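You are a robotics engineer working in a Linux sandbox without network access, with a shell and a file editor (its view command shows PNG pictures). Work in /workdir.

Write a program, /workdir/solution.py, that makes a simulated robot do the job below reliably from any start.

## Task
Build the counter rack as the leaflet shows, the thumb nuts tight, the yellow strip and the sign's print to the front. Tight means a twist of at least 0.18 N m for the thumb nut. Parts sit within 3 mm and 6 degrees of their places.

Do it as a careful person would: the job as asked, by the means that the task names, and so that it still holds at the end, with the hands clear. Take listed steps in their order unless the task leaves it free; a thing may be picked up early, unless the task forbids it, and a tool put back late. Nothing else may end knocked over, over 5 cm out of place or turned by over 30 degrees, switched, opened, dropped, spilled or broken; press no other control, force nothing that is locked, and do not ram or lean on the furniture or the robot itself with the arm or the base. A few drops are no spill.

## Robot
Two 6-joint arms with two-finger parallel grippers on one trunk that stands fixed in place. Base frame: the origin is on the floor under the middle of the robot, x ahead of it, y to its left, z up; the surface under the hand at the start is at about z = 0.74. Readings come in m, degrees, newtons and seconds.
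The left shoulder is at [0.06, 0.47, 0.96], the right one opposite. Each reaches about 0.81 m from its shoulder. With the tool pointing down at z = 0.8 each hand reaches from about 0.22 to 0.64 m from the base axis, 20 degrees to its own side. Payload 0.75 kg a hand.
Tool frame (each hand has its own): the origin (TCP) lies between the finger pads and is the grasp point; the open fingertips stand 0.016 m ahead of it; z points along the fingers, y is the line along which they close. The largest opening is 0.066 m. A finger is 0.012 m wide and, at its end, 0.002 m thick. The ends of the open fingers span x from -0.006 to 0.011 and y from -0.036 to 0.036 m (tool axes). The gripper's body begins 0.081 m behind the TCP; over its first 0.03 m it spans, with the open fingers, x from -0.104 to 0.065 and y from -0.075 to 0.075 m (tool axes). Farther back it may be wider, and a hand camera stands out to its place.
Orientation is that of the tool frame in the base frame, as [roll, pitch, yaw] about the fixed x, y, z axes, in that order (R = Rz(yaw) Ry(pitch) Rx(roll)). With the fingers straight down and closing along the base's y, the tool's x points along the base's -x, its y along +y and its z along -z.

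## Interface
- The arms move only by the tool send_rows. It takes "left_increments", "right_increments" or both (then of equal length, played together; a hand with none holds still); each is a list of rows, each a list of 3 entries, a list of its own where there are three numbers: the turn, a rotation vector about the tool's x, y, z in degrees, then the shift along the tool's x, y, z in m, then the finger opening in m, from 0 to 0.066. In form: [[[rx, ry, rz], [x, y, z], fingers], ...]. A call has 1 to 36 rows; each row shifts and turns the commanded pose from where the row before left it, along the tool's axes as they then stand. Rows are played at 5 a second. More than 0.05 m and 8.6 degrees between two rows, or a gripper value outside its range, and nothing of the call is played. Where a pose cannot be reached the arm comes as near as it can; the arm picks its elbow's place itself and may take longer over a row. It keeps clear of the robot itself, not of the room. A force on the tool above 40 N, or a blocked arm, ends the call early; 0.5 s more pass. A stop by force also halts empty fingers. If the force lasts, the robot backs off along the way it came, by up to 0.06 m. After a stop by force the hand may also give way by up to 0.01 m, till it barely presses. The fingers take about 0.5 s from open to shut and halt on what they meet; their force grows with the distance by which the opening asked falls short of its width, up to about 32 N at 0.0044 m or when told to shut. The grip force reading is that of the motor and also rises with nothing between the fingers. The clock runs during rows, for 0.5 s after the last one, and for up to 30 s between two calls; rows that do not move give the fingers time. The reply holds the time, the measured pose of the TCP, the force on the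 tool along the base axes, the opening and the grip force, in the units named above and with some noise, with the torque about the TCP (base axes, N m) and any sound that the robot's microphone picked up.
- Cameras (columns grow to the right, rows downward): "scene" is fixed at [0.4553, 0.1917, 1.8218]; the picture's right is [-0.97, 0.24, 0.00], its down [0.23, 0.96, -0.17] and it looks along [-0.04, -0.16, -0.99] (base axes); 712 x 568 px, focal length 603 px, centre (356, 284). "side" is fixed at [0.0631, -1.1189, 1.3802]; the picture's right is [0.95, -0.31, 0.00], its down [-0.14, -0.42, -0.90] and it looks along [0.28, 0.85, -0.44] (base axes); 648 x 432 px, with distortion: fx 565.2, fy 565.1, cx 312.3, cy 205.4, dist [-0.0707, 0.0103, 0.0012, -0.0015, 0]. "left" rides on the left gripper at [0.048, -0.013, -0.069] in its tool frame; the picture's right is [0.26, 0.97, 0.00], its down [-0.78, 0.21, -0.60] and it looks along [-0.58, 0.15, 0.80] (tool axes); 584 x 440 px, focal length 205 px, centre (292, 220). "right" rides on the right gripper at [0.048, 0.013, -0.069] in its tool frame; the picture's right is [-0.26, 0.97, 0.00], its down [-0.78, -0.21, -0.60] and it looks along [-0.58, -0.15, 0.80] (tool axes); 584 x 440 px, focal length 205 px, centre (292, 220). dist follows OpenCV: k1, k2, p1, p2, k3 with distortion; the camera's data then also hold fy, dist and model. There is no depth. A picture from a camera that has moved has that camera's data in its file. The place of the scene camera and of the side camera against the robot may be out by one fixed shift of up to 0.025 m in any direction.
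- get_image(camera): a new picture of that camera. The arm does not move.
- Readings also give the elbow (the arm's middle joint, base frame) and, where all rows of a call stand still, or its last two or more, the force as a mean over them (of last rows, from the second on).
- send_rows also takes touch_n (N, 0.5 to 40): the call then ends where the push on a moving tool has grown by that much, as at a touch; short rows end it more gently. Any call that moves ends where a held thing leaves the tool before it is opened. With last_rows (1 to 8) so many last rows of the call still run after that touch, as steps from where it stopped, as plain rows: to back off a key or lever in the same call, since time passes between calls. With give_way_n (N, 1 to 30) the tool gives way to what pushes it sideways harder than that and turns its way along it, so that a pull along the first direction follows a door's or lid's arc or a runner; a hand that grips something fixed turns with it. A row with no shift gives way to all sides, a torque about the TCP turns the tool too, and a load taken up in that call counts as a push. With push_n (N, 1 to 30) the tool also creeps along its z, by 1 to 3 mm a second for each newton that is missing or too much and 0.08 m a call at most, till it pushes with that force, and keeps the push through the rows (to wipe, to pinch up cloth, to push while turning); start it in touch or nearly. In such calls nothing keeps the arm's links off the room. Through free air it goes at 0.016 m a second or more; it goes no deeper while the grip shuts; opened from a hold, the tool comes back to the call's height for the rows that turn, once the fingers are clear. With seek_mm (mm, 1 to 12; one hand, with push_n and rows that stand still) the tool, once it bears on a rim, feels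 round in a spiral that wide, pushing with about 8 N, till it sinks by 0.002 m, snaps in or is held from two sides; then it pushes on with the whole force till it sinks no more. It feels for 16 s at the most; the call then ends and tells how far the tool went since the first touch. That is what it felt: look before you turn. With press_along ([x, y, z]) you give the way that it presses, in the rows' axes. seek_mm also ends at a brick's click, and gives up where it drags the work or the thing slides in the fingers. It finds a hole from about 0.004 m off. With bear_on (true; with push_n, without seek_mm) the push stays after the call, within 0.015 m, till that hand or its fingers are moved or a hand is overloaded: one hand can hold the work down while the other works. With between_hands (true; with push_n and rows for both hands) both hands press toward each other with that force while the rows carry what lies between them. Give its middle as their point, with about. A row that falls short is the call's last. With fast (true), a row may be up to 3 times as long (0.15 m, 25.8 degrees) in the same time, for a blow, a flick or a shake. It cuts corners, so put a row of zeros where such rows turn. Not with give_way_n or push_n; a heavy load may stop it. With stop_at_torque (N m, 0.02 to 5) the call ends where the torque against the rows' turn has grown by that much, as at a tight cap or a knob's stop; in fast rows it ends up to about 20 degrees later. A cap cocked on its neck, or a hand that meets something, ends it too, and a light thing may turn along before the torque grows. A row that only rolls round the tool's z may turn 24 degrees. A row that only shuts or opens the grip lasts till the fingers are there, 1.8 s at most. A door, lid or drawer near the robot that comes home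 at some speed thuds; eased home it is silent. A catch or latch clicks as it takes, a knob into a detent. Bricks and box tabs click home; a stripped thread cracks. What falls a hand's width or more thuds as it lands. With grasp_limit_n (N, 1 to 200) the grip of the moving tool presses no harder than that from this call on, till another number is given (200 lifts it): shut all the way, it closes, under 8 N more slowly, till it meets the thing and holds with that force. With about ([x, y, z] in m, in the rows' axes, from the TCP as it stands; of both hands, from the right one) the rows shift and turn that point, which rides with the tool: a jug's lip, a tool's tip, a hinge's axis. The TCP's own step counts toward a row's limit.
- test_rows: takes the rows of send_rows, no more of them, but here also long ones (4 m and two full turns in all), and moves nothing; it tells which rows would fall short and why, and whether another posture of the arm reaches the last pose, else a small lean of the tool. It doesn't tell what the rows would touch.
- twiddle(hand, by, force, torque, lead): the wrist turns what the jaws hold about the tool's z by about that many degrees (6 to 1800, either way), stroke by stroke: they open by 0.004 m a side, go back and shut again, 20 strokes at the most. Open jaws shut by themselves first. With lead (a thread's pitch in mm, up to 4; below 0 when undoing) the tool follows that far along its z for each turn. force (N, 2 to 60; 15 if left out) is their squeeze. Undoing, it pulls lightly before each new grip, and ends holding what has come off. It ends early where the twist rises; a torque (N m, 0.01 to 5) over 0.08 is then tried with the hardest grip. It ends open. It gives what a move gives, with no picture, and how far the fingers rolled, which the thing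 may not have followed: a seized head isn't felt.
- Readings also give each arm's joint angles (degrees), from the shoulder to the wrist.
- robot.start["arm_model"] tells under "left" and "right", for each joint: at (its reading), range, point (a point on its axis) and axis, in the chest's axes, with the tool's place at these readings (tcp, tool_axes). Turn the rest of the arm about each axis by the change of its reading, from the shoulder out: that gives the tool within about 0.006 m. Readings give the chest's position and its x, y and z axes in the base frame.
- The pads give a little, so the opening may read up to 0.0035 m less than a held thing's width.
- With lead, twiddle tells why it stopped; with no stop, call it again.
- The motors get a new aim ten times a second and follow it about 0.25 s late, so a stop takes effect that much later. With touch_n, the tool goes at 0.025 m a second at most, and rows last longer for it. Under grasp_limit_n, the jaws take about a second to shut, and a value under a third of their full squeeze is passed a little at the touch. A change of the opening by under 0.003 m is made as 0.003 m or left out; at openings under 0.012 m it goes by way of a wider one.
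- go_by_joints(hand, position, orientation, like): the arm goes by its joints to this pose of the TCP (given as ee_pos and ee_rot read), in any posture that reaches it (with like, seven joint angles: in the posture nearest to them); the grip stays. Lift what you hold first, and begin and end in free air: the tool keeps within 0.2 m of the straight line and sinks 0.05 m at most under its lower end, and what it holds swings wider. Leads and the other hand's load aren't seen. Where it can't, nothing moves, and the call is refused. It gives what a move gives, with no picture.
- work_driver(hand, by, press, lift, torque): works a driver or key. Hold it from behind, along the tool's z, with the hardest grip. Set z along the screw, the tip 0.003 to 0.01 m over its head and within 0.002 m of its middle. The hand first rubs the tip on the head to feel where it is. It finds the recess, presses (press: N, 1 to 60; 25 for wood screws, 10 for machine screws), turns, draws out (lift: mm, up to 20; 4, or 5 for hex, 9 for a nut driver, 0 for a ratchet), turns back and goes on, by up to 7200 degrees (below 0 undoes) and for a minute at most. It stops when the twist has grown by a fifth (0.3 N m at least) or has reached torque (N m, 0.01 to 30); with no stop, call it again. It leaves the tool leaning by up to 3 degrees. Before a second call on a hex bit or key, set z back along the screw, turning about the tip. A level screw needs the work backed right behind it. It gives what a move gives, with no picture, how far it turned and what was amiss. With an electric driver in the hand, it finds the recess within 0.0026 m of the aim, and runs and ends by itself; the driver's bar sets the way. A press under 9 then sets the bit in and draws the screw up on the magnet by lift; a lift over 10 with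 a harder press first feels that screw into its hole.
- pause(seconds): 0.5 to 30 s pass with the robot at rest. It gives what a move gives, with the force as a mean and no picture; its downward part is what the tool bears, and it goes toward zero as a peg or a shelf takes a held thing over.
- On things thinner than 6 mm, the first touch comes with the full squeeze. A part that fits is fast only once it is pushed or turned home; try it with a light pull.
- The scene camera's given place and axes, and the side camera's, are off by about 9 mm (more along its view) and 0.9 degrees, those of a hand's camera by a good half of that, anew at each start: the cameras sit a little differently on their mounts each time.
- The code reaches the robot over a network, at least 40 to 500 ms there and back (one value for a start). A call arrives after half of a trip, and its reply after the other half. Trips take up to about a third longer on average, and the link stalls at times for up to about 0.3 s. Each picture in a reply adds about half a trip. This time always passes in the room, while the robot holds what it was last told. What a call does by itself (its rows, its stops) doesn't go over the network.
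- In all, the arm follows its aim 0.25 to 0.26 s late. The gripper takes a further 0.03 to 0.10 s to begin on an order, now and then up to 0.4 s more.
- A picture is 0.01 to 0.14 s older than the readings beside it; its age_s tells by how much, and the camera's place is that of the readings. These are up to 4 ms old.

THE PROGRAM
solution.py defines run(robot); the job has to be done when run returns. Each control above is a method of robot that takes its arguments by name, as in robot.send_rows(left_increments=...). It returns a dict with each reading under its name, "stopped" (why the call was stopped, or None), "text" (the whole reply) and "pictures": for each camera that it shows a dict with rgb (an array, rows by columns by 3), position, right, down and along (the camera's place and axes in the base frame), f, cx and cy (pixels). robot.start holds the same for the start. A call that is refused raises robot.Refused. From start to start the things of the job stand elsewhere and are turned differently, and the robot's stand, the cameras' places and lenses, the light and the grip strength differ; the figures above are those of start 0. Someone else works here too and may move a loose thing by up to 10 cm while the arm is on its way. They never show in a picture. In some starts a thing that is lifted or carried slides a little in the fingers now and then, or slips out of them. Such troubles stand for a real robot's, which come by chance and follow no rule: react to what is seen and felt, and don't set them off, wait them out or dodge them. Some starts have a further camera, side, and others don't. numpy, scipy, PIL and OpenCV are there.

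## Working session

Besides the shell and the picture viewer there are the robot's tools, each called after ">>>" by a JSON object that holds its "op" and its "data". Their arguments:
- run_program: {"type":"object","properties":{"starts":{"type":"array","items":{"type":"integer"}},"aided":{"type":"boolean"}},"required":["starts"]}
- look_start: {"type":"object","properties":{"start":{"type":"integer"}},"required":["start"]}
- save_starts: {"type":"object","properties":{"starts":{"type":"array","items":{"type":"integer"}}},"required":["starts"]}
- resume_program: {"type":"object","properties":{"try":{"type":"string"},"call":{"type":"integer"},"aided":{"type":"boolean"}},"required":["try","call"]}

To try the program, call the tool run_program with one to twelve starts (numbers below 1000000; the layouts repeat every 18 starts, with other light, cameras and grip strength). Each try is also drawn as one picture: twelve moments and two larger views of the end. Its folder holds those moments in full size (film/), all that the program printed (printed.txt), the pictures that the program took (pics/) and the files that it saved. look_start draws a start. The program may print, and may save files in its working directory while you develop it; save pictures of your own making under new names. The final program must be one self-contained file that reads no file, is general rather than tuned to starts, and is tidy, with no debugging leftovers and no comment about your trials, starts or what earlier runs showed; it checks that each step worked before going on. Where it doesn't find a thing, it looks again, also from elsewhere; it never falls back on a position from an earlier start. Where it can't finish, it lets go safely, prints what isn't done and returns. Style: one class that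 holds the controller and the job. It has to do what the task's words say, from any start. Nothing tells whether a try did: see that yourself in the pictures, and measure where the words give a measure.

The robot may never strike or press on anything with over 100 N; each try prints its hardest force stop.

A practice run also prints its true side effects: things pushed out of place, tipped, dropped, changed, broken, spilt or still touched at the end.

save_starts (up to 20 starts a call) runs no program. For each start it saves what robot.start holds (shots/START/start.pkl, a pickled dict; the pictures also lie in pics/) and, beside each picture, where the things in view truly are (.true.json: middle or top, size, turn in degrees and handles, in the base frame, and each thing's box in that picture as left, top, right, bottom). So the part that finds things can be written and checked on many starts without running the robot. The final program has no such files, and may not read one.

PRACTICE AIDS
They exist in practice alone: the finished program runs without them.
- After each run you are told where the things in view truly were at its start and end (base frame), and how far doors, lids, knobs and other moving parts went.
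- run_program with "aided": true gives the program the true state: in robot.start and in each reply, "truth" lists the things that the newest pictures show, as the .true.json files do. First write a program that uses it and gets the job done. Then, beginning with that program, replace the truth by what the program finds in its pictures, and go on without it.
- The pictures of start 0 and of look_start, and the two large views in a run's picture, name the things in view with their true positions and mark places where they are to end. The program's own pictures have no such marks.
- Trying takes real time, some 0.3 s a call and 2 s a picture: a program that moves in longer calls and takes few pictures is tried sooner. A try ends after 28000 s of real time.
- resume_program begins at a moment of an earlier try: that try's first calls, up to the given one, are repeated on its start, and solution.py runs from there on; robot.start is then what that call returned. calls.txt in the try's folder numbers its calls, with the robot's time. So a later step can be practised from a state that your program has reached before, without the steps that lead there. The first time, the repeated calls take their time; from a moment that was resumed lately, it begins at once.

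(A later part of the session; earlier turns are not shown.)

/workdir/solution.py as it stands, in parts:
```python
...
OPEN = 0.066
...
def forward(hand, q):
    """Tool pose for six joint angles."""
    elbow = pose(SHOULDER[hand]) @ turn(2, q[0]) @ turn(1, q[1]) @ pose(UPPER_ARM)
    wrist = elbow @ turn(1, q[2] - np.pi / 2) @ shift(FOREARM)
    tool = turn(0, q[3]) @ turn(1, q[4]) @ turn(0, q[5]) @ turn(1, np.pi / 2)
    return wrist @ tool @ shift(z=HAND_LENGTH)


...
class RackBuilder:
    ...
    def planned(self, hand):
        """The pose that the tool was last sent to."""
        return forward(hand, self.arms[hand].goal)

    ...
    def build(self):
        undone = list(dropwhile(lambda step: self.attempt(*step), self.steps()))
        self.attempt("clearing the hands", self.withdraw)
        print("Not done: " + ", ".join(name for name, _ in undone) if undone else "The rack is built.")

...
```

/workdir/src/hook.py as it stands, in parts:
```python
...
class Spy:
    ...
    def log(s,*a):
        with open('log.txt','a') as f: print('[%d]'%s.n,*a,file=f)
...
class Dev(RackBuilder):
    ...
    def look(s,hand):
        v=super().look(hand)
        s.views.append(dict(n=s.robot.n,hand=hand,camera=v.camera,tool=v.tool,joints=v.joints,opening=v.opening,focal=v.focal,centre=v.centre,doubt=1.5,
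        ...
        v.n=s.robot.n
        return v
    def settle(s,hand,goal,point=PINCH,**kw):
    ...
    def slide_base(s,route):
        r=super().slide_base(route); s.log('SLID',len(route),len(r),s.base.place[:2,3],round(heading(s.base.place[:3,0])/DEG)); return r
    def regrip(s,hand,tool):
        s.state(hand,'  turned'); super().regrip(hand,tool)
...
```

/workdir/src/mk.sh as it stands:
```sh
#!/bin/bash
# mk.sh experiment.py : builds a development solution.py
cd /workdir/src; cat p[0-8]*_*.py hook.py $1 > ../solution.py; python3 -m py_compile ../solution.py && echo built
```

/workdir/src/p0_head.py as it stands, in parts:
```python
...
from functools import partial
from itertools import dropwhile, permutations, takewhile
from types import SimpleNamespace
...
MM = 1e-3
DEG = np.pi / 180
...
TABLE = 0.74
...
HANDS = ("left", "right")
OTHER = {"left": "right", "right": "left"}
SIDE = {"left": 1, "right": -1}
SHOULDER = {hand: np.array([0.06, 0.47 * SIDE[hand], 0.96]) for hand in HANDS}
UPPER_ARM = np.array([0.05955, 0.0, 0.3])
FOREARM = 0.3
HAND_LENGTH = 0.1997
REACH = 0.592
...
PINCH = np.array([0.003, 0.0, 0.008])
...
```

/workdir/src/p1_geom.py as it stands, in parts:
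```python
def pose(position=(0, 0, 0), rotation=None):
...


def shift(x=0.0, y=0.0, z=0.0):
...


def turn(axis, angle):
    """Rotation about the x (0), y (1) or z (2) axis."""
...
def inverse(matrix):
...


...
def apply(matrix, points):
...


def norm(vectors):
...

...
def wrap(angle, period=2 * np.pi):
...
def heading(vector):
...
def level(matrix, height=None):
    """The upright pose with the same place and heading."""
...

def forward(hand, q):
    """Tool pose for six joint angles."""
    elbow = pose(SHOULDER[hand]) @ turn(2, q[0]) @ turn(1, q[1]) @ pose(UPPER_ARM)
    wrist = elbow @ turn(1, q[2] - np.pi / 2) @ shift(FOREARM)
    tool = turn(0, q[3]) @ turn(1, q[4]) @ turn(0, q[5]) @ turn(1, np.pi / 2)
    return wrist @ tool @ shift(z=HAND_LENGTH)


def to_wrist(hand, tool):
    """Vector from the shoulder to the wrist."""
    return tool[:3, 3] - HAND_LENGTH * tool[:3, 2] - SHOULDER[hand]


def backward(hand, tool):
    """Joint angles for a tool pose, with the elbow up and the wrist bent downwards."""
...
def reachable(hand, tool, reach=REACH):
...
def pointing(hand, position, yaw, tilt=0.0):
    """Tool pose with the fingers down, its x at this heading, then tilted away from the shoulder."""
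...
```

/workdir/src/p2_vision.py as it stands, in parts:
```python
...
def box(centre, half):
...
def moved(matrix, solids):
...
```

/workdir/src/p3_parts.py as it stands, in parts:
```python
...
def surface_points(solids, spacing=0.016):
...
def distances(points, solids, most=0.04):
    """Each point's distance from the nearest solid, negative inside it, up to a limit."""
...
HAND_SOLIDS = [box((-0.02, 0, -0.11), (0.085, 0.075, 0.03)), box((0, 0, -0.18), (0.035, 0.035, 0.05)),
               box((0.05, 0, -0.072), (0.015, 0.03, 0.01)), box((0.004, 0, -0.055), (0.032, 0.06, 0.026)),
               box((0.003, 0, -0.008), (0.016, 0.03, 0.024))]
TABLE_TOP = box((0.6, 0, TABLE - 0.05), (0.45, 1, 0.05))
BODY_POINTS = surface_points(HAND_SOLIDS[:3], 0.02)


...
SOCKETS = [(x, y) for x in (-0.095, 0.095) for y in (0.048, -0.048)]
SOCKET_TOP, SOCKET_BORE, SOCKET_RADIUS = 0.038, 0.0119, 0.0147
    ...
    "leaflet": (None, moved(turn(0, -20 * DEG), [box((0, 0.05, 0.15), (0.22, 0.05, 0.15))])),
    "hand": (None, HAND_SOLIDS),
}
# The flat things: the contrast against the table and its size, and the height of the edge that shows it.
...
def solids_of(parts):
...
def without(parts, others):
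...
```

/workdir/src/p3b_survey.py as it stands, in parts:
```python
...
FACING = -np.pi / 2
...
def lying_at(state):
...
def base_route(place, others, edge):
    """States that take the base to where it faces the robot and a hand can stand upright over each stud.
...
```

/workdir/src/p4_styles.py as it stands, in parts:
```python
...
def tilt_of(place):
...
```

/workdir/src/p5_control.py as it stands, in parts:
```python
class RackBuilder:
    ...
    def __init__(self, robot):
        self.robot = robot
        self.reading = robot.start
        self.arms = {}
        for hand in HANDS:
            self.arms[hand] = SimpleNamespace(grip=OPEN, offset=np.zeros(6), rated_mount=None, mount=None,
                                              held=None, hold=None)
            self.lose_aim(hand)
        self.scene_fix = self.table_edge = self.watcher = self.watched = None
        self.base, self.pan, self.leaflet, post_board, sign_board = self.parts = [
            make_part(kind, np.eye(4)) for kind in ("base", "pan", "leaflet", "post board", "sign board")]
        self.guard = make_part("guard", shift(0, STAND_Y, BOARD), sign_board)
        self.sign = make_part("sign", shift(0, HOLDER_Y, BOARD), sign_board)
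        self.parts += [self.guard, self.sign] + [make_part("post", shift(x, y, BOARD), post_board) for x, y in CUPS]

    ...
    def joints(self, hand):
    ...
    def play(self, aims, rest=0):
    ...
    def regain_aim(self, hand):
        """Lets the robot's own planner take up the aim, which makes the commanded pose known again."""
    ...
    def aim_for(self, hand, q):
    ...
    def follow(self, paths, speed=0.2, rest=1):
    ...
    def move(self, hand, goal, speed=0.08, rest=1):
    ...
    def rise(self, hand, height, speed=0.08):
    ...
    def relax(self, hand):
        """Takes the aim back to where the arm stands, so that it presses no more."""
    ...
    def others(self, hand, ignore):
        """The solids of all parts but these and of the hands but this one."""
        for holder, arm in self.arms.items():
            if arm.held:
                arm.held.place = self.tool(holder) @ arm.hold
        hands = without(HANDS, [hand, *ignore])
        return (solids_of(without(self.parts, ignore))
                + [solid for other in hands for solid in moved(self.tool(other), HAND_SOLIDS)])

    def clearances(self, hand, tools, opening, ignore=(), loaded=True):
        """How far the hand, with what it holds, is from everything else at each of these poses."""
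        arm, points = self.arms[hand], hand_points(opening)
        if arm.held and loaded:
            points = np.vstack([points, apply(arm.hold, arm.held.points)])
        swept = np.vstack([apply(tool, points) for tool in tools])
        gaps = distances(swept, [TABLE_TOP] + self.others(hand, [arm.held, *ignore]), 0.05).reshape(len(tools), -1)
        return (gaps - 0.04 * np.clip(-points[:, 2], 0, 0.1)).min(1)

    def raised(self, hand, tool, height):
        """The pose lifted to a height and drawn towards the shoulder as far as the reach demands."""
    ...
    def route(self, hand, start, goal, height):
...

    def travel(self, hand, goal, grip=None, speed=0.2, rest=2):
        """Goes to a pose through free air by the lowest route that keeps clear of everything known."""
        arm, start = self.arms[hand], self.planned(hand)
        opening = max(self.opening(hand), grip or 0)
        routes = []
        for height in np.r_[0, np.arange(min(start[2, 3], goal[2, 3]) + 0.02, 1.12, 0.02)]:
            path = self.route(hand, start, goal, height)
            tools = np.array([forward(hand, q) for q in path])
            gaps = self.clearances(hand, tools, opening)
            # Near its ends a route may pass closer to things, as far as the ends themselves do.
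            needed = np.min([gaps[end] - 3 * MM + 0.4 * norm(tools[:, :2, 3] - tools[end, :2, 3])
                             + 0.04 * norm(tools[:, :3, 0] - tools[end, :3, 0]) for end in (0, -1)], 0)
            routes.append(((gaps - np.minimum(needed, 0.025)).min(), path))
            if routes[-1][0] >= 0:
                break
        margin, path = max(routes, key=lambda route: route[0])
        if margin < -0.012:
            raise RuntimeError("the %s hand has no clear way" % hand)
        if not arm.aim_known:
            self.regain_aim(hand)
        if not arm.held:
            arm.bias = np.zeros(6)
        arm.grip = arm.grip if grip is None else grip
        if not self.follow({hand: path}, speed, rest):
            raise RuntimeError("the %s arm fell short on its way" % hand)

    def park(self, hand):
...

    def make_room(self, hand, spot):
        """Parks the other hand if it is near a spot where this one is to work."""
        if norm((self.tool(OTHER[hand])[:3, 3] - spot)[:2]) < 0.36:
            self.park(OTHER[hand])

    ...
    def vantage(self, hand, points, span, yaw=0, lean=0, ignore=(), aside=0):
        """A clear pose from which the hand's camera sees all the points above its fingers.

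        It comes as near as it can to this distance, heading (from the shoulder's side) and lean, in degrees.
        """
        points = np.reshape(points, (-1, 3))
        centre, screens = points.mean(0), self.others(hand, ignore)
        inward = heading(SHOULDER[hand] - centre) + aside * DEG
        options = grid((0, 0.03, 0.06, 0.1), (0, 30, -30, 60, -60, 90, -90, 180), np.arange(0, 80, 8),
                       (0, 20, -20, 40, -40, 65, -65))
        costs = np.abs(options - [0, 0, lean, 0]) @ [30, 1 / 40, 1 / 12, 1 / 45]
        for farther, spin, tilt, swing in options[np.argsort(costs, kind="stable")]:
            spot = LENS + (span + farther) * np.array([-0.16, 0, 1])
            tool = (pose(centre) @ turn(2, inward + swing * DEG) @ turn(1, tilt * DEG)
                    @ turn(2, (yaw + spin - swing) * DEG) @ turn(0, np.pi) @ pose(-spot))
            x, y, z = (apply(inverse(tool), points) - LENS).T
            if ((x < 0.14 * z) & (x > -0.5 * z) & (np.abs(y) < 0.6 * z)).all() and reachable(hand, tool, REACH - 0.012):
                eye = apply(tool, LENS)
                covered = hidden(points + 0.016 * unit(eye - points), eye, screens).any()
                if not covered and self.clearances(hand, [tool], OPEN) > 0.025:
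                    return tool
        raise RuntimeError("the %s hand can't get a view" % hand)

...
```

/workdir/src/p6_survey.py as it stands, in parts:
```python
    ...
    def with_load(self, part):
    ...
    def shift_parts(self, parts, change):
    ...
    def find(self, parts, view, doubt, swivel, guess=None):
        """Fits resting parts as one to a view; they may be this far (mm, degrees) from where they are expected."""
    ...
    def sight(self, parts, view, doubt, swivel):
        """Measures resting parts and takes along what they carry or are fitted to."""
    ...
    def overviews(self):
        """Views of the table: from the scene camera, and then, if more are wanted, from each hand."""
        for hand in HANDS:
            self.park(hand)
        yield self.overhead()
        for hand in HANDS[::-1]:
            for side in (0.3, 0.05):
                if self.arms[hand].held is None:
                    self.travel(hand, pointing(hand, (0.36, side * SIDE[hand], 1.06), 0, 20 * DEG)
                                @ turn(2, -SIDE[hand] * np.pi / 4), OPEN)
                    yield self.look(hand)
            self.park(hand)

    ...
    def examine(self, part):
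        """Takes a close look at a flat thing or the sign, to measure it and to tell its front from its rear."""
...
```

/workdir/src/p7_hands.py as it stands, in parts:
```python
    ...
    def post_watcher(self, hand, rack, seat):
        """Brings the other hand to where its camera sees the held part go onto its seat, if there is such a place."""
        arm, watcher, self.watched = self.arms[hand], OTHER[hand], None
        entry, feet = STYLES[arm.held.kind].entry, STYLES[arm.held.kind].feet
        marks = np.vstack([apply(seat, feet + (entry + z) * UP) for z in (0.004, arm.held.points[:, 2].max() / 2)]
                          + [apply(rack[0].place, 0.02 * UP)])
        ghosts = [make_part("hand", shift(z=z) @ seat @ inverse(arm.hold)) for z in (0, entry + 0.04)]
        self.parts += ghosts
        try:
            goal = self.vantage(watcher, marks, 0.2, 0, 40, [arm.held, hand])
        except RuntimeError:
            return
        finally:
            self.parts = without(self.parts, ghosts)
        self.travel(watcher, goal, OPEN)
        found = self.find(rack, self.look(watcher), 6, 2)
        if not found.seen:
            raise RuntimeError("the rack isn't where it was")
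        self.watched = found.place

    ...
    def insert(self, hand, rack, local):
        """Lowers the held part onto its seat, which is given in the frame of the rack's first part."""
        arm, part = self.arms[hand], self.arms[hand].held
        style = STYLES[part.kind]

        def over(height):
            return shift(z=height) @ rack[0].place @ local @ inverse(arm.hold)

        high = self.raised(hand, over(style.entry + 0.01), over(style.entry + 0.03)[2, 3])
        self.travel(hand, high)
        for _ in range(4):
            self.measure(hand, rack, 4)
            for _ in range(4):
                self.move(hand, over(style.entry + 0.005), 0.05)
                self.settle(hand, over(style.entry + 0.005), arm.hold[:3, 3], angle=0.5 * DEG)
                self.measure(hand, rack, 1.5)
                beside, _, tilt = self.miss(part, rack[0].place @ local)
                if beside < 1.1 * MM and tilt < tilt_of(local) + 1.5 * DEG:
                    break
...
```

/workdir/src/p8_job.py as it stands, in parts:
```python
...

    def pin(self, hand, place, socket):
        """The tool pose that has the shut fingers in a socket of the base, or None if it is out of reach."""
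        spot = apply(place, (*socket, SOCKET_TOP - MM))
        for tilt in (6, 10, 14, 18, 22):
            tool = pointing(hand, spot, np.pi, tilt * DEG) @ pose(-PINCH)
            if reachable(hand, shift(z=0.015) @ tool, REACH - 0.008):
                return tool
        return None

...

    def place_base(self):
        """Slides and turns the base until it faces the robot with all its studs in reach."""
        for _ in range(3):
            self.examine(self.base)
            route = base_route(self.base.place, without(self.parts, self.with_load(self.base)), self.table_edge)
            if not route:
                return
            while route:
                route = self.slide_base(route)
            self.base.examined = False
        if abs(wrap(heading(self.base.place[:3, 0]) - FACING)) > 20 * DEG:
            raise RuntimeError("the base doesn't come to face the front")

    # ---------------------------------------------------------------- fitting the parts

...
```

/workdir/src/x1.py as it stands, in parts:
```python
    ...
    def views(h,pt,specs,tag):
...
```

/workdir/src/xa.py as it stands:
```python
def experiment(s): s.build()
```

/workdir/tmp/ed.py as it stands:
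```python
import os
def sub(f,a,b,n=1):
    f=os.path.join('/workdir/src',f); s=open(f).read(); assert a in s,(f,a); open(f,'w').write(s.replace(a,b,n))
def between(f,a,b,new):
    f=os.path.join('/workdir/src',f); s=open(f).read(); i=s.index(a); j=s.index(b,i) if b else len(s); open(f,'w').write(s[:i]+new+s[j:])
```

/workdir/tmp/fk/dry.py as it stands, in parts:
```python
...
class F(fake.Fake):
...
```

```bash
cd /workdir/tmp; cat > e.py <<'E'
from ed import *
between('p8_job.py','    def pin(self','    def place_base','''    def pin(self, hand, place, socket, yaw):
        """The tool pose that has the shut fingers in a socket of the base, or None if it is out of reach."""
        spot = apply(place, (*socket, SOCKET_TOP - MM))
        for tilt in range(2, 24, 2):
            tool = pointing(hand, spot, yaw, tilt * DEG) @ pose(-PINCH)
            if reachable(hand, shift(z=0.015) @ tool, REACH - 0.008):
                return tool
        return None

    def pin_paths(self, hand, places):
        """For each socket and heading of the hand, its poses and clearances as far as it can follow the places."""
        for socket in SOCKETS:
            for yaw in np.arange(180, -180, -45) * DEG:
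                tools = list(takewhile(lambda tool: tool is not None, (self.pin(hand, p, socket, yaw) for p in places)))
                if len(tools) > 1:
                    gaps = self.clearances(hand, tools, 0, [self.base, OTHER[hand]])
                    steady = np.abs(np.diff([backward(hand, tool)[5] for tool in tools[:1] + tools])) < 1
                    count = int(np.cumprod((gaps > 0.008) & steady).sum())
                    yield SimpleNamespace(socket=socket, yaw=yaw, tools=tools[:count], gaps=gaps[:count])

    def choose_pins(self, places):
        """A socket for each hand, so that they can take the base through as many of these places as may be."""
        best = (1.5, None, None)
        for left, right in product(*(list(self.pin_paths(hand, places)) for hand in HANDS)):
            count = min(len(left.tools), len(right.tools))
            if left.socket[0] != right.socket[0] and count + 1 > best[0]:
                gaps = np.array([distances(apply(a, BODY_POINTS), moved(b, HAND_SOLIDS)).min() - 0.012
                                 if a[1, 3] > b[1, 3] + 0.06 else 0 for a, b in zip(left.tools, right.tools)])
                gaps = np.min([gaps, left.gaps[:count], right.gaps[:count]], 0)
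                count = int(np.cumprod(gaps > 0.008).sum())
                if count > 1:
                    score = count + 30 * min(gaps[:count].min(), 0.025) + 0.05 * (2 - np.cos([left.yaw, right.yaw]).sum())
                    best = max(best, (score, count, (left, right)), key=lambda option: option[0])
        if best[1] is None:
            raise RuntimeError("the hands can't get at the base")
        return best[1:]

    def slide_base(self, route):
        """Slides the base along a route, as far as one setting of the shut fingers in two sockets allows."""
        places = [level(self.base.place, TABLE)] + [lying_at(state) for state in route]
        count, pins = self.choose_pins(places)
        paths = {}
        for hand, pin in zip(HANDS, pins):
            self.travel(hand, self.raised(hand, pin.tools[0], pin.tools[0][2, 3] + 0.06), 0)
            if not self.sight([self.base], self.look(hand), 7, 3).seen:
                raise RuntimeError("the base isn't where it was")
            error = pose(apply(self.base.place, (*pin.socket, 0)) - apply(places[0], (*pin.socket, 0)))
            self.move(hand, shift(z=0.016) @ error @ pin.tools[0])
            self.settle(hand, shift(z=0.016) @ error @ pin.tools[0], across=1.5 * MM, angle=2 * DEG)
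            self.move(hand, error @ pin.tools[0], 0.04)
            paths[hand] = [backward(hand, error @ tool) for tool in pin.tools[:count]]
        self.follow(paths, 0.05, rest=2)
        for _ in range(2):
            for hand, arm in self.arms.items():
                arm.bias = arm.bias + 0.8 * (arm.goal - self.joints(hand))
            self.play({hand: [self.aim_for(hand, arm.goal)] for hand, arm in self.arms.items()}, rest=2)
        self.shift_parts(self.with_load(self.base), places[count - 1] @ inverse(self.base.place))
        for hand in HANDS:
            self.arms[hand].bias = np.zeros(6)
            self.relax(hand)
        for hand in HANDS:
            self.rise(hand, 0.05)
        for hand in HANDS:
            self.park(hand)
        return route[count - 1:]

''')
sub('p0_head.py','dropwhile, permutations, takewhile','dropwhile, product, takewhile')
sub('hook.py',"    def regrip(s,hand,tool):","""    def choose_pins(s,places):
        c,P=super().choose_pins(places); s.log('PINS',c,len(places),[(p.socket,round(p.yaw/DEG),round(1e3*p.gaps[:c].min()),[round(180-tilt_of(t)/DEG) for t in (p.tools[0],p.tools[c-1])]) for p in P]); return c,P
    def regrip(s,hand,tool):""")
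E
python3 e.py; ../src/mk.sh xa.py; cd fk; python3 dry.py 0 2 7 8 9 10 13 14; grep -h -E "PINS|FAULT" {0,2,7,8,9,10,13,14}/log.txt | cut -c1-220
```

```text
built
== layout 0
the base: the hands can't get at the base
calls 23 t 56 cpu 1
== layout 2
nut tightened to 0.35 N m
nut tightened to 0.35 N m
nut tightened to 0.35 N m
nut tightened to 0.35 N m
The rack is built.
calls 451 t 1054 cpu 12
== layout 7
nut tightened to 0.35 N m
nut tightened to 0.35 N m
nut tightened to 0.35 N m
nut tightened to 0.35 N m
The rack is built.
calls 399 t 931 cpu 10
== layout 8
nut tightened to 0.35 N m
nut tightened to 0.35 N m
nut tightened to 0.35 N m
nut tightened to 0.35 N m
The rack is built.
calls 416 t 984 cpu 11
== layout 9
post 1: the right hand has no clear way
calls 61 t 128 cpu 3
== layout 10
nut tightened to 0.35 N m
nut tightened to 0.35 N m
nut tightened to 0.35 N m
nut tightened to 0.35 N m
The rack is built.
calls 400 t 945 cpu 10
== layout 13
nut tightened to 0.35 N m
nut tightened to 0.35 N m
nut tightened to 0.35 N m
nut tightened to 0.35 N m
The rack is built.
calls 398 t 929 cpu 11
== layout 14
the top pan: the left hand has no clear way
calls 142 t 245 cpu 6
[6] PINS 7 8 [((-0.095, 0.048), -135, 29, [2, 2]), ((0.095, -0.048), -135, 8, [2, 2])]
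[23] FAULT the hands can't get at the base ['place_base', 'slide_base', 'slide_base', 'choose_pins', 'choose_pins']
[6] PINS 25 41 [((0.095, -0.048), -90, 29, [2, 2]), ((-0.095, 0.048), 135, 29, [2, 16])]
[23] PINS 17 17 [((-0.095, -0.048), -90, 29, [2, 2]), ((0.095, 0.048), 135, 27, [2, 2])]
[6] PINS 13 13 [((-0.095, 0.048), -135, 29, [2, 2]), ((0.095, -0.048), -135, 29, [4, 2])]
[6] PINS 19 37 [((0.095, -0.048), -90, 29, [2, 2]), ((-0.095, 0.048), 135, 19, [2, 22])]
[23] PINS 19 19 [((-0.095, -0.048), -90, 28, [8, 2]), ((0.095, 0.048), 135, 26, [2, 2])]
[6] PINS 13 13 [((-0.095, 0.048), 180, 29, [2, 2]), ((0.095, -0.048), 0, 28, [6, 2])]
[61] FAULT the right hand has no clear way ['fit_post', 'mount', 'post_watcher', 'post_watcher', 'travel']
[6] PINS 14 14 [((-0.095, 0.048), -135, 29, [6, 2]), ((0.095, -0.048), -135, 28, [14, 2])]
[6] PINS 14 14 [((-0.095, 0.048), -135, 29, [6, 2]), ((0.095, -0.048), -135, 28, [14, 2])]
[6] PINS 15 15 [((-0.095, 0.048), 180, 29, [2, 2]), ((0.095, -0.048), 0, 28, [14, 2])]
[142] FAULT the left hand has no clear way ['fit_pan', 'mount', 'examine', 'close_look', 'travel']
```

```bash
cd /workdir/tmp/fk; cat > t.py <<'E'
import sys; L=sys.argv[1:]; sys.argv=sys.argv[:1]
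exec(open('dry.py').read())
from solution import *
class D2(D):
    def travel(s,hand,goal,*a,**k):
        try: super().travel(hand,goal,*a,**k)
        except RuntimeError:
            st=s.planned(hand); print(hand,'from',st[:3,3],(backward(hand,st)/DEG).round(),'to',goal[:3,3],(backward(hand,goal)/DEG).round(),'other',s.tool(OTHER[hand])[:3,3],s.tool(OTHER[hand])[:3,2])
            for h in (0,.95,1.0,1.05,1.1):
                T=[forward(hand,q) for q in s.route(hand,st,goal,h)]
                print(h,(1e3*s.clearances(hand,T,OPEN)).round().astype(int)[::2].tolist(),'| nohand',round(1e3*s.clearances(hand,T,OPEN,[OTHER[hand]]).min()))
            raise
for n in map(int,L):
    os.chdir(str(n)); d=D2(F(n)); d.n0=n
    try: d.build()
    except KeyboardInterrupt: pass
    os.chdir('..')
E
python3 t.py 9 14 4 11 6 | grep -v tightened | cut -c1-250
```

```text
right from [ 0.3  -0.68  1.05] [-41.  -8. 101.   0.  87. -41.] to [0.2572 0.0849 0.8923] [ 80.  31.  96. -86.  28.  57.] other [ 0.4783 -0.0726  0.8933] [ 0.3782 -0.4312 -0.8191]
0 [46, 46, 46, 46, 46, 46, 46, 46, 46, 46, 46, 46, 46, 25, -24, -34, -32, -35, -31, -29, 2, 45] | nohand 15
0.95 [46, 46, 46, 46, 46, 46, 46, 46, 46, 46, 46, 46, 46, 34, -10, -31, -23, -30, -31, -14, 24, 46, 46, 44, 45] | nohand 39
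1.0 [46, 46, 46, 46, 46, 46, 46, 46, 46, 46, 46, 46, 46, 43, 0, -8, -23, -30, -22, -22, 11, 46, 46, 46, 46, 46, 45] | nohand 45
1.05 [46, 46, 46, 46, 46, 46, 46, 46, 46, 46, 46, 46, 46, 46, 15, -3, -25, -21, -5, -25, 9, 46, 46, 46, 46, 46, 46, 46, 44, 45] | nohand 45
1.1 [46, 46, 46, 46, 46, 46, 46, 46, 46, 46, 46, 46, 46, 46, 46, 46, 46, 35, 10, 5, 0, -3, 26, 46, 46, 46, 46, 46, 46, 46, 46, 46, 46, 44, 45] | nohand 45
post 1: the right hand has no clear way
left from [0.198  0.0679 0.8935] [-93.  18. 120.  76.  55. -89.] to [0.357  0.4662 0.88  ] [ -1. -14. 150.   0.  12.  -0.] other [0.3075 0.0036 0.922 ] [-0.     -0.0001 -1.    ]
0 [41, 27, 3, -15, -8, -5, -3, 1, 8, 28, 46, 46, 46, 46, 46, 46, 46] | nohand -4
0.95 [41, 42, 46, 46, 26, 3, -12, -22, -22, -21, 5, 41, 46, 46, 46, 46, 46, 46, 46, 46, 46, 46, 46] | nohand 11
1.0 [41, 42, 46, 42, 33, 31, 23, 11, 7, 1, -8, -6, 9, 42, 46, 46, 46, 46, 46, 46, 46, 46, 46, 46, 46, 46, 46, 46] | nohand 46
1.05 [41, 42, 46, 43, 34, 31, 31, 31, 31, 16, 7, 8, 9, 15, 25, 46, 46, 46, 46, 46, 46, 46, 46, 46, 46, 46, 46, 46, 46, 46, 46, 46, 46] | nohand 46
1.1 [41, 42, 46, 43, 34, 31, 31, 31, 32, 41, 46, 37, 22, 11, 4, 22, 45, 46, 46, 46, 46, 46, 46, 46, 46, 46, 46, 46, 46, 46, 46, 46, 46, 46, 46, 46, 46, 46] | nohand 46
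the top pan: the left hand has no clear way
right from [ 0.3  -0.68  1.05] [-41.  -8. 101.   0.  87. -41.] to [0.2517 0.0379 0.8561] [  82.   35.  113. -128.   49.  134.] other [ 0.4297 -0.1156  0.8933] [ 0.2867 -0.4968 -0.8191]
0 [46, 46, 46, 46, 46, 46, 46, 46, 46, 46, 46, 46, 46, 46, 46, 46, 46, 46, 33, 7, -9, -26, -33, -33, -31, -27, -28, -19, -18, 13, 30] | nohand -7
0.95 [46, 46, 46, 46, 46, 46, 46, 46, 46, 46, 46, 46, 46, 46, 46, 46, 46, 42, 6, -24, -34, -31, -34, -31, -30, -26, -9, 29, 30, 33, 34, 43, 30] | nohand 30
1.0 [46, 46, 46, 46, 46, 46, 46, 46, 46, 46, 46, 46, 46, 46, 46, 46, 39, 8, -18, -28, -31, -30, -17, -29, 3, 43, 38, 28, 30, 30, 33, 38, 38] | nohand 30
1.05 [46, 46, 46, 46, 46, 46, 46, 46, 46, 46, 46, 46, 46, 46, 46, 34, 1, -22, -29, -16, -26, -21, 6, 36, 40, 46, 38, 28, 30, 30, 33, 38, 38] | nohand 30
1.1 [46, 46, 46, 46, 46, 46, 46, 46, 46, 46, 46, 46, 46, 46, 46, 46, 46, 46, 16, 0, 11, -6, -2, 16, 46, 45, 36, 36, 40, 46, 38, 28, 30, 30, 33, 39, 38] | nohand 30
post 1: the right hand has no clear way
right from [0.1712 0.0759 0.8616] [ 97.  56.  60. -63.  85.  51.] to [ 0.4324 -0.2857  0.8816] [ 26.   5. 127.   0.  16.   0.] other [0.3    0.0627 0.867 ] [-0.0001  0.     -1.    ]
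0 [42, 22, -16, -34, -34, -34, -33, -33, -30, -3, 46, 46, 46, 46] | nohand 1
0.95 [42, 40, 31, 25, 25, 0, -30, -30, -30, -34, -36, -27, -11, 18, 46, 46, 46, 46, 46, 46, 46] | nohand 46
1.0 [42, 40, 32, 25, 25, 25, 25, 29, 4, -20, -30, -31, -35, -17, 7, 39, 46, 46, 46, 46, 46, 46, 46, 46, 46, 46] | nohand 46
1.05 [42, 40, 32, 25, 25, 25, 25, 33, 46, 46, 32, -7, -12, -11, -17, -11, 14, 46, 46, 46, 46, 46, 46, 46, 46, 46, 46, 46, 46, 46, 46] | nohand 46
1.1 [42, 40, 33, 25, 25, 25, 25, 32, 46, 46, 46, 46, 46, 23, 5, -3, -4, 22, 45, 46, 46, 46, 46, 46, 46, 46, 46, 46, 46, 46, 46, 46, 46, 46, 46, 46] | nohand 46
post 1: the right hand has no clear way
left from [0.2203 0.032  0.8827] [ -89.   23.  114.   79.   51. -116.] to [0.2963 0.4234 0.88  ] [-11. -27. 160.   0.  15.  -0.] other [ 0.2995 -0.0314  0.922 ] [ 0.  0. -1.]
0 [25, 15, 1, -7, -8, -10, -8, -11, 6, 23, 38, 46, 46, 46, 46, 46, 46, 46, 46, 46, 46] | nohand -9
0.95 [25, 25, 25, 27, 15, 2, -5, -14, -15, -5, 20, 46, 46, 46, 46, 46, 46, 46, 46, 46, 46, 46, 46, 46, 46] | nohand 38
1.0 [25, 25, 25, 26, 24, 19, 13, 5, 0, -2, 5, 19, 41, 46, 46, 46, 46, 46, 46, 46, 46, 46, 46, 46, 46, 46, 46, 46] | nohand 46
1.05 [25, 25, 25, 26, 24, 20, 11, 9, 9, 2, -7, -11, 8, 37, 46, 46, 46, 46, 46, 46, 46, 46, 46, 46, 46, 46, 46, 46, 46, 46, 46, 46] | nohand 46
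1.1 [25, 25, 25, 26, 24, 21, 12, 9, 9, 9, 17, 23, 18, 18, 25, 46, 46, 46, 46, 46, 46, 46, 46, 46, 46, 46, 46, 46, 46, 46, 46, 46, 46, 46, 46, 46] | nohand 46
the top pan: the left hand has no clear way
```

```bash
cd /workdir/tmp; cat > e.py <<'E'
from ed import *
between('p1_geom.py','def forward(hand','def to_wrist','''def forearm(hand, q):
    """The frame at the elbow whose x axis runs to the wrist."""
    return pose(SHOULDER[hand]) @ turn(2, q[0]) @ turn(1, q[1]) @ pose(UPPER_ARM) @ turn(1, q[2] - np.pi / 2)


def forward(hand, q):
    """Tool pose for six joint angles."""
    wrist = turn(0, q[3]) @ turn(1, q[4]) @ turn(0, q[5]) @ turn(1, np.pi / 2)
    return forearm(hand, q) @ shift(FOREARM) @ wrist @ shift(z=HAND_LENGTH)


''')
sub('p2_vision.py','''BODY_POINTS = surface_points(HAND_SOLIDS[:3], 0.02)
''','''FOREARM_SOLIDS = [box((0.13, 0, 0), (0.16, 0.032, 0.032))]
BODY_POINTS, FOREARM_POINTS = surface_points(HAND_SOLIDS[:3], 0.02), surface_points(FOREARM_SOLIDS, 0.035)


def arm_solids(hand, tool):
    return moved(tool, HAND_SOLIDS) + moved(forearm(hand, backward(hand, tool)), FOREARM_SOLIDS)


def forearm_points(hand, tool):
    return apply(forearm(hand, backward(hand, tool)), FOREARM_POINTS)
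''')
sub('p3_parts.py','''    "hand": (None, HAND_SOLIDS),
''','')
sub('p5_control.py','''        return (solids_of(without(self.parts, ignore))
                + [solid for other in hands for solid in moved(self.tool(other), HAND_SOLIDS)])''','''        return (solids_of(without(self.parts, ignore)) + self.reserved
                + [solid for other in hands for solid in arm_solids(other, self.tool(other))])''')
sub('p5_control.py','''        swept = np.vstack([apply(tool, points) for tool in tools])
''','''        swept = np.vstack([part for tool in tools for part in (apply(tool, points), forearm_points(hand, tool))])
''')
sub('p5_control.py','''        return (gaps - 0.04 * np.clip(-points[:, 2], 0, 0.1)).min(1)''','''        return (gaps - np.r_[0.04 * np.clip(-points[:, 2], 0, 0.1), np.zeros(len(FOREARM_POINTS))]).min(1)''')
sub('p5_control.py','''        self.scene_fix = self.table_edge = self.watcher = self.watched = None
''','''        self.scene_fix = self.table_edge = self.watcher = self.watched = None
        self.reserved = []
''')
between('p5_control.py','    def travel(self','    def make_room','''    def best_route(self, hand, goal, opening):
        """The lowest route that keeps clear of everything known, and by how much it falls short of that."""
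        start, routes = self.planned(hand), []
        for height in np.r_[0, np.arange(min(start[2, 3], goal[2, 3]) + 0.02, 1.12, 0.02)]:
            path = self.route(hand, start, goal, height)
            tools = np.array([forward(hand, q) for q in path])
            gaps = self.clearances(hand, tools, opening)
            # Near its ends a route may pass closer to things, as far as the ends themselves do.
            needed = np.min([max(gaps[end], 0) - 3 * MM + 0.4 * norm(tools[:, :2, 3] - tools[end, :2, 3])
                             + 0.04 * norm(tools[:, :3, 0] - tools[end, :3, 0]) for end in (0, -1)], 0)
            needed[:4] = np.minimum(needed[:4], gaps[0] - 3 * MM)
            routes.append(((np.minimum(needed, 0.025) - gaps).max(), path))
            if routes[-1][0] <= 0:
                break
        return min(routes, key=lambda route: route[0])

    def travel(self, hand, goal, grip=None, rest=2, other_stays=False):
        """Goes to a pose through free air; the other hand makes way if need be, unless it has to stay."""
        arm, opening = self.arms[hand], max(self.opening(hand), grip or 0)
        lack, path = self.best_route(hand, goal, opening)
        if lack > 0 and not other_stays and self.park(OTHER[hand], other_stays=True):
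            lack, path = self.best_route(hand, goal, opening)
        if lack > 0.012:
            raise RuntimeError("the %s hand has no clear way" % hand)
        if not arm.aim_known:
            self.regain_aim(hand)
        if not arm.held:
            arm.bias = np.zeros(6)
        arm.grip = arm.grip if grip is None else grip
        if not self.follow({hand: path}, rest=rest):
            raise RuntimeError("the %s arm fell short on its way" % hand)

    def park(self, hand, other_stays=False):
        """Takes a hand out to its side; tells whether it had to move."""
        aside = pointing(hand, (0.3, 0.68 * SIDE[hand], 1.05), np.pi)
        away = norm(aside[:3, 3] - self.tool(hand)[:3, 3]) > 0.04
        if away:
            self.travel(hand, aside, rest=0, other_stays=other_stays)
        return away

''')
between('p7_hands.py','        ghosts = [make_part','        found = self.find(rack, self.look(watcher), 6, 2)','''        self.reserved = [solid for z in (0, entry + 0.04)
                         for solid in arm_solids(hand, shift(z=z) @ seat @ inverse(arm.hold))]
        try:
            goal = self.vantage(watcher, marks, 0.2, 0, 40, [arm.held, hand])
        except RuntimeError:
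            return
        finally:
            self.reserved = []
        self.travel(watcher, goal, OPEN)
''')
sub('p5_control.py',"if not covered and self.clearances(hand, [tool], OPEN) > 0.025:","if not covered and self.clearances(hand, [tool], OPEN, [h for h in ignore if h in HANDS]) > 0.025:")
sub('p7_hands.py','''        self.travel(hand, high)
''','''        self.travel(hand, high, other_stays=self.watched is not None)
''')
sub('p8_job.py','''pin.tools[0][2, 3] + 0.06), 0)
''','''pin.tools[0][2, 3] + 0.06), 0, other_stays=bool(paths))
''')
sub('p8_job.py','''                gaps = np.array([distances(apply(a, BODY_POINTS), moved(b, HAND_SOLIDS)).min() - 0.012
                                 if a[1, 3] > b[1, 3] + 0.06 else 0 for a, b in zip(left.tools, right.tools)])
''','''                gaps = np.array([distances(np.vstack([apply(a, BODY_POINTS), forearm_points("left", a)]),
                                           arm_solids("right", b)).min() - 0.012
                                 if a[1, 3] > b[1, 3] + 0.06 else 0 for a, b in zip(left.tools, right.tools)])
''')
sub('p8_job.py','''        for hand in HANDS:
            self.park(hand)
        return route''','''        for hand in HANDS[::-1]:
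            self.park(hand)
        return route''')
between('p8_job.py','    def place_base','    # ---------------------------------------------------------------- fitting','''    def place_base(self):
        """Slides and turns the base until it faces the robot with all its studs in reach."""
        for _ in range(4):
            self.examine(self.base)
            route = base_route(self.base.place, without(self.parts, self.with_load(self.base)), self.table_edge)
            if not route or not self.slide_base(route):
                break
        self.examine(self.base)
        if abs(wrap(heading(self.base.place[:3, 0]) - FACING)) > 20 * DEG:
            raise RuntimeError("the base doesn't come to face the front")

''')
sub('p8_job.py','''        if best[1] is None:
            raise RuntimeError("the hands can't get at the base")
        return best[1:]''','''        return best[1:]''')
sub('p8_job.py','best = (1.5, None, None)','best = (0, 0, None)')
sub('p8_job.py','''        paths = {}
        for hand, pin in zip''','''        if not count:
            return False
        paths = {}
        for hand, pin in zip''')
sub('p8_job.py','        return route[count - 1:]','        self.base.examined = False\n        return True')
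sub('hook.py',"for p in P]); return","for p in P or []]); return")
sub('hook.py',"len(route),len(r),","len(route),r,")
E
python3 e.py; ../src/mk.sh xa.py; cd fk; (python3 dry.py 0 1 2 3 4 5 6 7 8 > a.txt & python3 dry.py 9 10 11 12 13 14 15 16 17 > b.txt; wait); cat a.txt b.txt | grep -v tightened | paste -s | sed 's/==/\n/g'; grep -h -E "FAULT" */log.txt | cut -c1-220
```

```text
built

 layout 0	the base: the hands can't get at the base	calls 23 t 56 cpu 1	
 layout 1	The rack is built.	calls 398 t 924 cpu 9	
 layout 2	The rack is built.	calls 451 t 1054 cpu 12	
 layout 3	The rack is built.	calls 398 t 933 cpu 10	
 layout 4	post 1: the right hand has no clear way	calls 61 t 126 cpu 4	
 layout 5	The rack is built.	calls 398 t 925 cpu 9	
 layout 6	the top pan: the left hand has no clear way	calls 145 t 233 cpu 5	
 layout 7	The rack is built.	calls 399 t 931 cpu 10	
 layout 8	The rack is built.	calls 416 t 984 cpu 11	
 layout 9	post 1: the right hand has no clear way	calls 61 t 128 cpu 3	
 layout 10	The rack is built.	calls 400 t 945 cpu 11	
 layout 11	post 1: the right hand has no clear way	calls 50 t 100 cpu 3	
 layout 12	The rack is built.	calls 398 t 931 cpu 10	
 layout 13	The rack is built.	calls 398 t 929 cpu 10	
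 layout 14	the top pan: the left hand has no clear way	calls 142 t 245 cpu 6	
 layout 15	The rack is built.	calls 398 t 924 cpu 9	
 layout 16	The rack is built.	calls 398 t 925 cpu 9	
 layout 17	The rack is built.	calls 491 t 1119 cpu 12
[23] FAULT the hands can't get at the base ['place_base', 'slide_base', 'slide_base', 'choose_pins', 'choose_pins']
[50] FAULT the right hand has no clear way ['fit_post', 'mount', 'examine', 'close_look', 'travel']
[142] FAULT the left hand has no clear way ['fit_pan', 'mount', 'examine', 'close_look', 'travel']
[61] FAULT the right hand has no clear way ['fit_post', 'mount', 'post_watcher', 'post_watcher', 'travel']
[145] FAULT the left hand has no clear way ['fit_pan', 'mount', 'examine', 'close_look', 'travel']
[61] FAULT the right hand has no clear way ['fit_post', 'mount', 'post_watcher', 'post_watcher', 'travel']Traceback (most recent call last):
  File "/workdir/tmp/e.py", line 14, in <module>
    sub('p2_vision.py','''BODY_POINTS = surface_points(HAND_SOLIDS[:3], 0.02)
    ~~~^^^^^^^^^^^^^^^^^^^^^^^^^^^^^^^^^^^^^^^^^^^^^^^^^^^^^^^^^^^^^^^^^^^^^^
    ''','''FOREARM_SOLIDS = [box((0.13, 0, 0), (0.16, 0.032, 0.032))]
    ^^^^^^^^^^^^^^^^^^^^^^^^^^^^^^^^^^^^^^^^^^^^^^^^^^^^^^^^^^^^^^^^^
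    ...<8 lines>...
        return apply(forearm(hand, backward(hand, tool)), FOREARM_POINTS)
        ^^^^^^^^^^^^^^^^^^^^^^^^^^^^^^^^^^^^^^^^^^^^^^^^^^^^^^^^^^^^^^^^^
    ''')
    ^^^^
  File "/workdir/tmp/ed.py", line 3, in sub
    f=os.path.join('/workdir/src',f); s=open(f).read(); assert a in s,(f,a); open(f,'w').write(s.replace(a,b,n))
                                                               ^^^^^^
AssertionError: ('/workdir/src/p2_vision.py', 'BODY_POINTS = surface_points(HAND_SOLIDS[:3], 0.02)\n')
```

```bash
cd /workdir/tmp; grep -n "^BODY_POINTS" ../src/p*.py; python3 - <<'E'
s=open('e.py').read()
i=s.index("between('p1_geom.py'"); j=s.index("sub('p2_vision.py'")
s=s[:i]+s[j:].replace("sub('p2_vision.py'","sub('p3_parts.py'")
open('e.py','w').write(s)
E
cat > fk/all.sh <<'E'
cd /workdir/tmp/fk; (python3 dry.py 0 1 2 3 4 5 6 7 8 > a.txt 2>&1 & python3 dry.py 9 10 11 12 13 14 15 16 17 > b.txt 2>&1; wait); cat a.txt b.txt | grep -v tightened | paste -s | sed 's/==/\n/g' | cut -c1-200; grep -H -E "FAULT" */log.txt | cut -c1-220
E
python3 e.py && ../src/mk.sh xa.py && bash fk/all.sh
```

```text
../src/p3_parts.py:62:BODY_POINTS = surface_points(HAND_SOLIDS[:3], 0.02)
built

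 layout 0	nut 1: there is no grip for a nut	calls 175 t 289 cpu 9	
 layout 1	The rack is built.	calls 398 t 924 cpu 11	
 layout 2	The rack is built.	calls 453 t 1059 cpu 16	
 layout 3	The rack is built.	calls 398 t 933 cpu 12	
 layout 4	The rack is built.	calls 402 t 951 cpu 12	
 layout 5	The rack is built.	calls 398 t 925 cpu 12	
 layout 6	The rack is built.	calls 401 t 945 cpu 11	
 layout 7	The rack is built.	calls 400 t 939 cpu 12	
 layout 8	The rack is built.	calls 419 t 994 cpu 14	
 layout 9	The rack is built.	calls 404 t 972 cpu 12	
 layout 10	The rack is built.	calls 401 t 949 cpu 11	
 layout 11	The rack is built.	calls 417 t 973 cpu 17	
 layout 12	The rack is built.	calls 399 t 934 cpu 12	
 layout 13	The rack is built.	calls 399 t 933 cpu 13	
 layout 14	nut 1: the right hand has no clear way	calls 181 t 319 cpu 11	
 layout 15	The rack is built.	calls 398 t 924 cpu 11	
 layout 16	The rack is built.	calls 398 t 925 cpu 11	
 layout 17	The rack is built.	calls 491 t 1119 cpu 13
0/log.txt:[175] FAULT there is no grip for a nut ['fit_nut', 'fetch_nut']
14/log.txt:[181] FAULT the right hand has no clear way ['fit_nut', 'fetch_nut', 'set_down', 'travel']
```

```bash
cd /workdir/tmp/fk; for n in 0 14 17 11; do echo "-- $n"; grep -E "PICK nut|=====.*nut|SLID|FAULT" $n/log.txt | cut -c1-200; done
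```

```text
-- 0
[23] SLID 7 True [ 0.399 -0.013] -86
[25] SLID 6 False [ 0.399 -0.013] -86
[170] ===== nut 1 t 274 cpu 7
[175] FAULT there is no grip for a nut ['fit_nut', 'fetch_nut']
-- 14
[23] SLID 14 True [0.354 0.096] -90
[168] ===== nut 1 t 290 cpu 74
[174] PICK nut right cost 3.1 lean 40 40 [  34.   66.   41.   40.   83. -109.] [59. 31. 83.  1. 26. -1.] to [0.369 0.056 0.881]
[181] FAULT the right hand has no clear way ['fit_nut', 'fetch_nut', 'set_down', 'travel']
-- 17
[23] SLID 9 True [0.41  0.005] -90
[170] ===== nut 1 t 275 cpu 105
[175] PICK nut right cost 1.1 lean 10 10 [ 34.  34.  97.  12.  44. 115.] [53. 48. 43. 10. 88. 97.] to [0.375 0.005 0.881]
[194] PICK nut left cost 0.1 lean 0 0 [-56.  48.  44.   0.  89.  94.] [ 16.  20. 126.   0.  34.   1.] to [0.37 0.56 0.74]
[212] PICK nut right cost 0.5 lean 5 5 [ 33.  32. 100.  -4.  44.  36.] [56. 45. 48.  0. 82. -4.] to [0.375 0.005 0.881]
[231] PICK nut left cost 0.1 lean 0 0 [-56.  48.  44.   0.  89.  94.] [-31.  25. 117.   0.  38.  -1.] to [0.37 0.28 0.74]
[249] PICK nut left cost 0.1 lean 0 0 [-32.  24. 117.   0.  38.  -2.] [-43.  42.  53.  -0.  86.  17.] to [0.458 0.1   0.888]
[284] ===== nut 2 t 560 cpu 108
[288] PICK nut right cost 0.3 lean 5 5 [ 25.  28. 108.   3.  40. -22.] [56. 45. 48.  0. 82. -4.] to [0.375 0.005 0.881]
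[309] PICK nut left cost 0.1 lean 0 0 [-56.  48.  44.   0.  89.  94.] [-31.  25. 117.   0.  38.  -1.] to [0.37 0.28 0.74]
[327] PICK nut left cost 0.1 lean 0 0 [-32.  24. 117.   0.  38.  -2.] [-51.  27.  79.  -0.  75.  69.] to [0.362 0.1   0.888]
[362] ===== nut 3 t 766 cpu 109
[366] PICK nut right cost 0.1 lean 0 0 [ 18.  27. 109.   0.  44.   3.] [ 44.  44.  49.  -0.  87. -16.] to [ 0.458 -0.09   0.888]
[403] ===== nut 4 t 898 cpu 110
[407] PICK nut left cost 0.7 lean 10 10 [ 16.  17. 134.  -1.  19.   2.] [-58.  48.  44.  -0.  79.   2.] to [ 0.375 -0.035  0.881]
[428] PICK nut right cost 0.1 lean 0 0 [54. 40. 57.  0. 83. -6.] [ 52.  28.  76.  -0.  76. -68.] to [ 0.362 -0.09   0.888]
-- 11
[23] SLID 12 True [0.368 0.061] -94
[171] ===== nut 1 t 282 cpu 31
[176] PICK nut right cost 4.2 lean 35 55 [31. 62. 50. 34. 80. 65.] [ 80.  58.  42. -56.  76.  93.] to [0.3207 0.1033 0.8946]
[195] PICK nut left cost 3.5 lean 45 45 [-40.  52.  49. -30. 113. -44.] [-53.  20. 104. -25.  12.  29.] to [0.3802 0.02   0.881 ]
[213] PICK nut left cost 0.1 lean 0 0 [-55.  45.  49.   0.  86.   5.] [-41.  28.  77.  -0.  75.  19.] to [0.4225 0.1524 0.888 ]
[248] ===== nut 2 t 494 cpu 38
[254] PICK nut right cost 0.0 lean 0 0 [34. 39. 86.  0. 55.  4.] [61. 49. 41.  0. 90.  1.] to [0.3303 0.0235 0.881 ]
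[273] PICK nut left cost 0.1 lean 0 0 [-59.  37.  63.   0.  80.   1.] [-49.  14.  98.  -0.  67.  11.] to [0.3268 0.1591 0.888 ]
[308] ===== nut 3 t 664 cpu 39
[312] PICK nut right cost 0.1 lean 0 0 [27. 32. 99.  0. 48. -3.] [51. 46. 46. -0. 89. -9.] to [ 0.4093 -0.0371  0.888 ]
[349] ===== nut 4 t 795 cpu 40
[354] PICK nut right cost 0.1 lean 0 0 [ 17.  29. 107.   0.  45.   2.] [60. 33. 68.  0. 79. 15.] to [ 0.3135 -0.0305  0.888 ]
```

```bash
cd /workdir; grep -h -E "held .*open|held.*opening" runs/01[5-9]*/log.txt runs/02*/log.txt | cut -c1-150 | head -12; cat src/x8.py | head -30
```

```text
def roll(s,h,legs,**kw):
    a=s.arms[h]; rows=[]
    for ang,step,grip in legs:
        n=max(1,int(np.ceil(abs(ang)/step))); rows+=[[[0,0,round(ang/n,2)],[0,0,0],grip]]*n
        d=n*round(ang/n,2)*DEG; a.command=a.command@turn(2,d); a.aim[5]+=d; a.goal=a.goal+np.eye(6)[5]*d; a.grip=grip
    r=s.reading=s.robot.send_rows(**{h+'_increments':rows},**kw)
    if r['stopped']: s.lose_aim(h)
    return r
def experiment(s):
    s.restore('/workdir/runs/019_start4/ck_snug.pkl'); pan=s.of('pan')[0]
    h='right'; a=s.arms[h]; post=min(s.of('post'),key=lambda p:p.place[0,3]+p.place[1,3])
    def N(note): s.picture('left'); r=s.reading; s.log(note,'q6',round(s.read_joints(h)[5]/DEG,1),'lag',round((a.aim[5]-s.read_joints(h)[5])/DEG,2),'z',s.tool(h)[2,3].round(4),'Fz',r[h+'_wrist_force'][2],'Tz',r[h+'_wrist_torque'][2],'op',r[h+'_opening'],[(t[1],t[3][0]) for t in s.true('nut',post.place[:3,3])],s.true('post',post.place[:3,3])[0][1:3])
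    s.lose_aim(h); s.picture('scene')
    P=lambda:s.log('   pan',s.true('pan'),[t[:3] for t in s.true('post')])
    roll(s,h,[(0,1,.04),(0,1,.04),(0,1,.04)]); s.picture('scene'); P(); N('released')
    roll(s,h,[(0,1,0),(0,1,0)]); s.picture('scene'); P()
    for k in range(14):
        r=roll(s,h,[(6,3,0),(0,1,0),(0,1,0)]); N('inch'); 
    s.picture('scene'); P()
    roll(s,h,[(0,1,.04),(0,1,.04),(0,1,.04)]); s.picture('scene'); P()
```

```bash
cd /workdir; python3 - <<'E'
import pickle,glob,collections
out=collections.defaultdict(list)
for f in sorted(glob.glob('runs/0[12]*/views.pkl')):
    try: V=pickle.load(open(f,'rb'))
    except Exception: continue
    for v in V:
        h=v.get('hold',{}).get(v['hand'])
        if h: out[h[0]].append(round(v['opening']*1e3,1))
for k,v in out.items(): print(k,sorted(set(v)))
E
grep -h "STOP" runs/02*/log.txt | cut -c1-200 | sort | uniq | head -5
```

```text
pan [2.8, 3.9, 4.1, 4.4]
nut [0.0, 26.2, 26.7, 65.5]
```

```bash
cd /workdir; python3 - <<'E'
import pickle,glob,collections
for f in sorted(glob.glob('runs/01[0-9]*/calls.pkl'))[:14]:
    try: C=pickle.load(open(f,'rb'))
    except Exception: continue
    o=set()
    for n,name,kw,r in C:
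        for h in('left','right'):
            rows=kw.get(h+'_increments')
            if rows and rows[-1][2]==0: o.add((round(r[h+'_opening']*1e3,1),round(r[h+'_gripper_force'])))
    print(f[5:16],sorted(o)[::max(1,len(o)//10)])
for f in sorted(glob.glob('runs/02*/calls.pkl')):
    for n,name,kw,r in pickle.load(open(f,'rb')):
        if r.get('stopped'): print(r['stopped'][:200])
E
```

```text
010_start4/ [(0.2, 0), (0.5, 0), (3.9, 27), (4.6, 27), (5.1, 26), (5.1, 27), (6.2, 27), (9.4, 27)]
011_start4/ [(2.8, 27), (3.2, 27), (3.9, 27), (4.1, 27)]
012_start4/ [(2.8, 27), (3.5, 27), (3.9, 27), (4.1, 26), (4.1, 27), (4.4, 27), (4.8, 27)]
013_start4/ [(2.8, 27), (3.9, 27), (4.4, 27)]
014_start4/ []
015_start4/ []
016_start4/ []
017_start4/ [(26.2, 27)]
018_start4/ [(23.7, 27), (24.2, 10), (24.2, 11), (24.4, 10), (24.4, 11), (24.6, 10), (24.6, 11), (24.8, 10), (24.8, 11), (26.2, 27)]
019_start4/ [(26.2, 27), (26.5, 26), (26.5, 27), (26.5, 28)]
```

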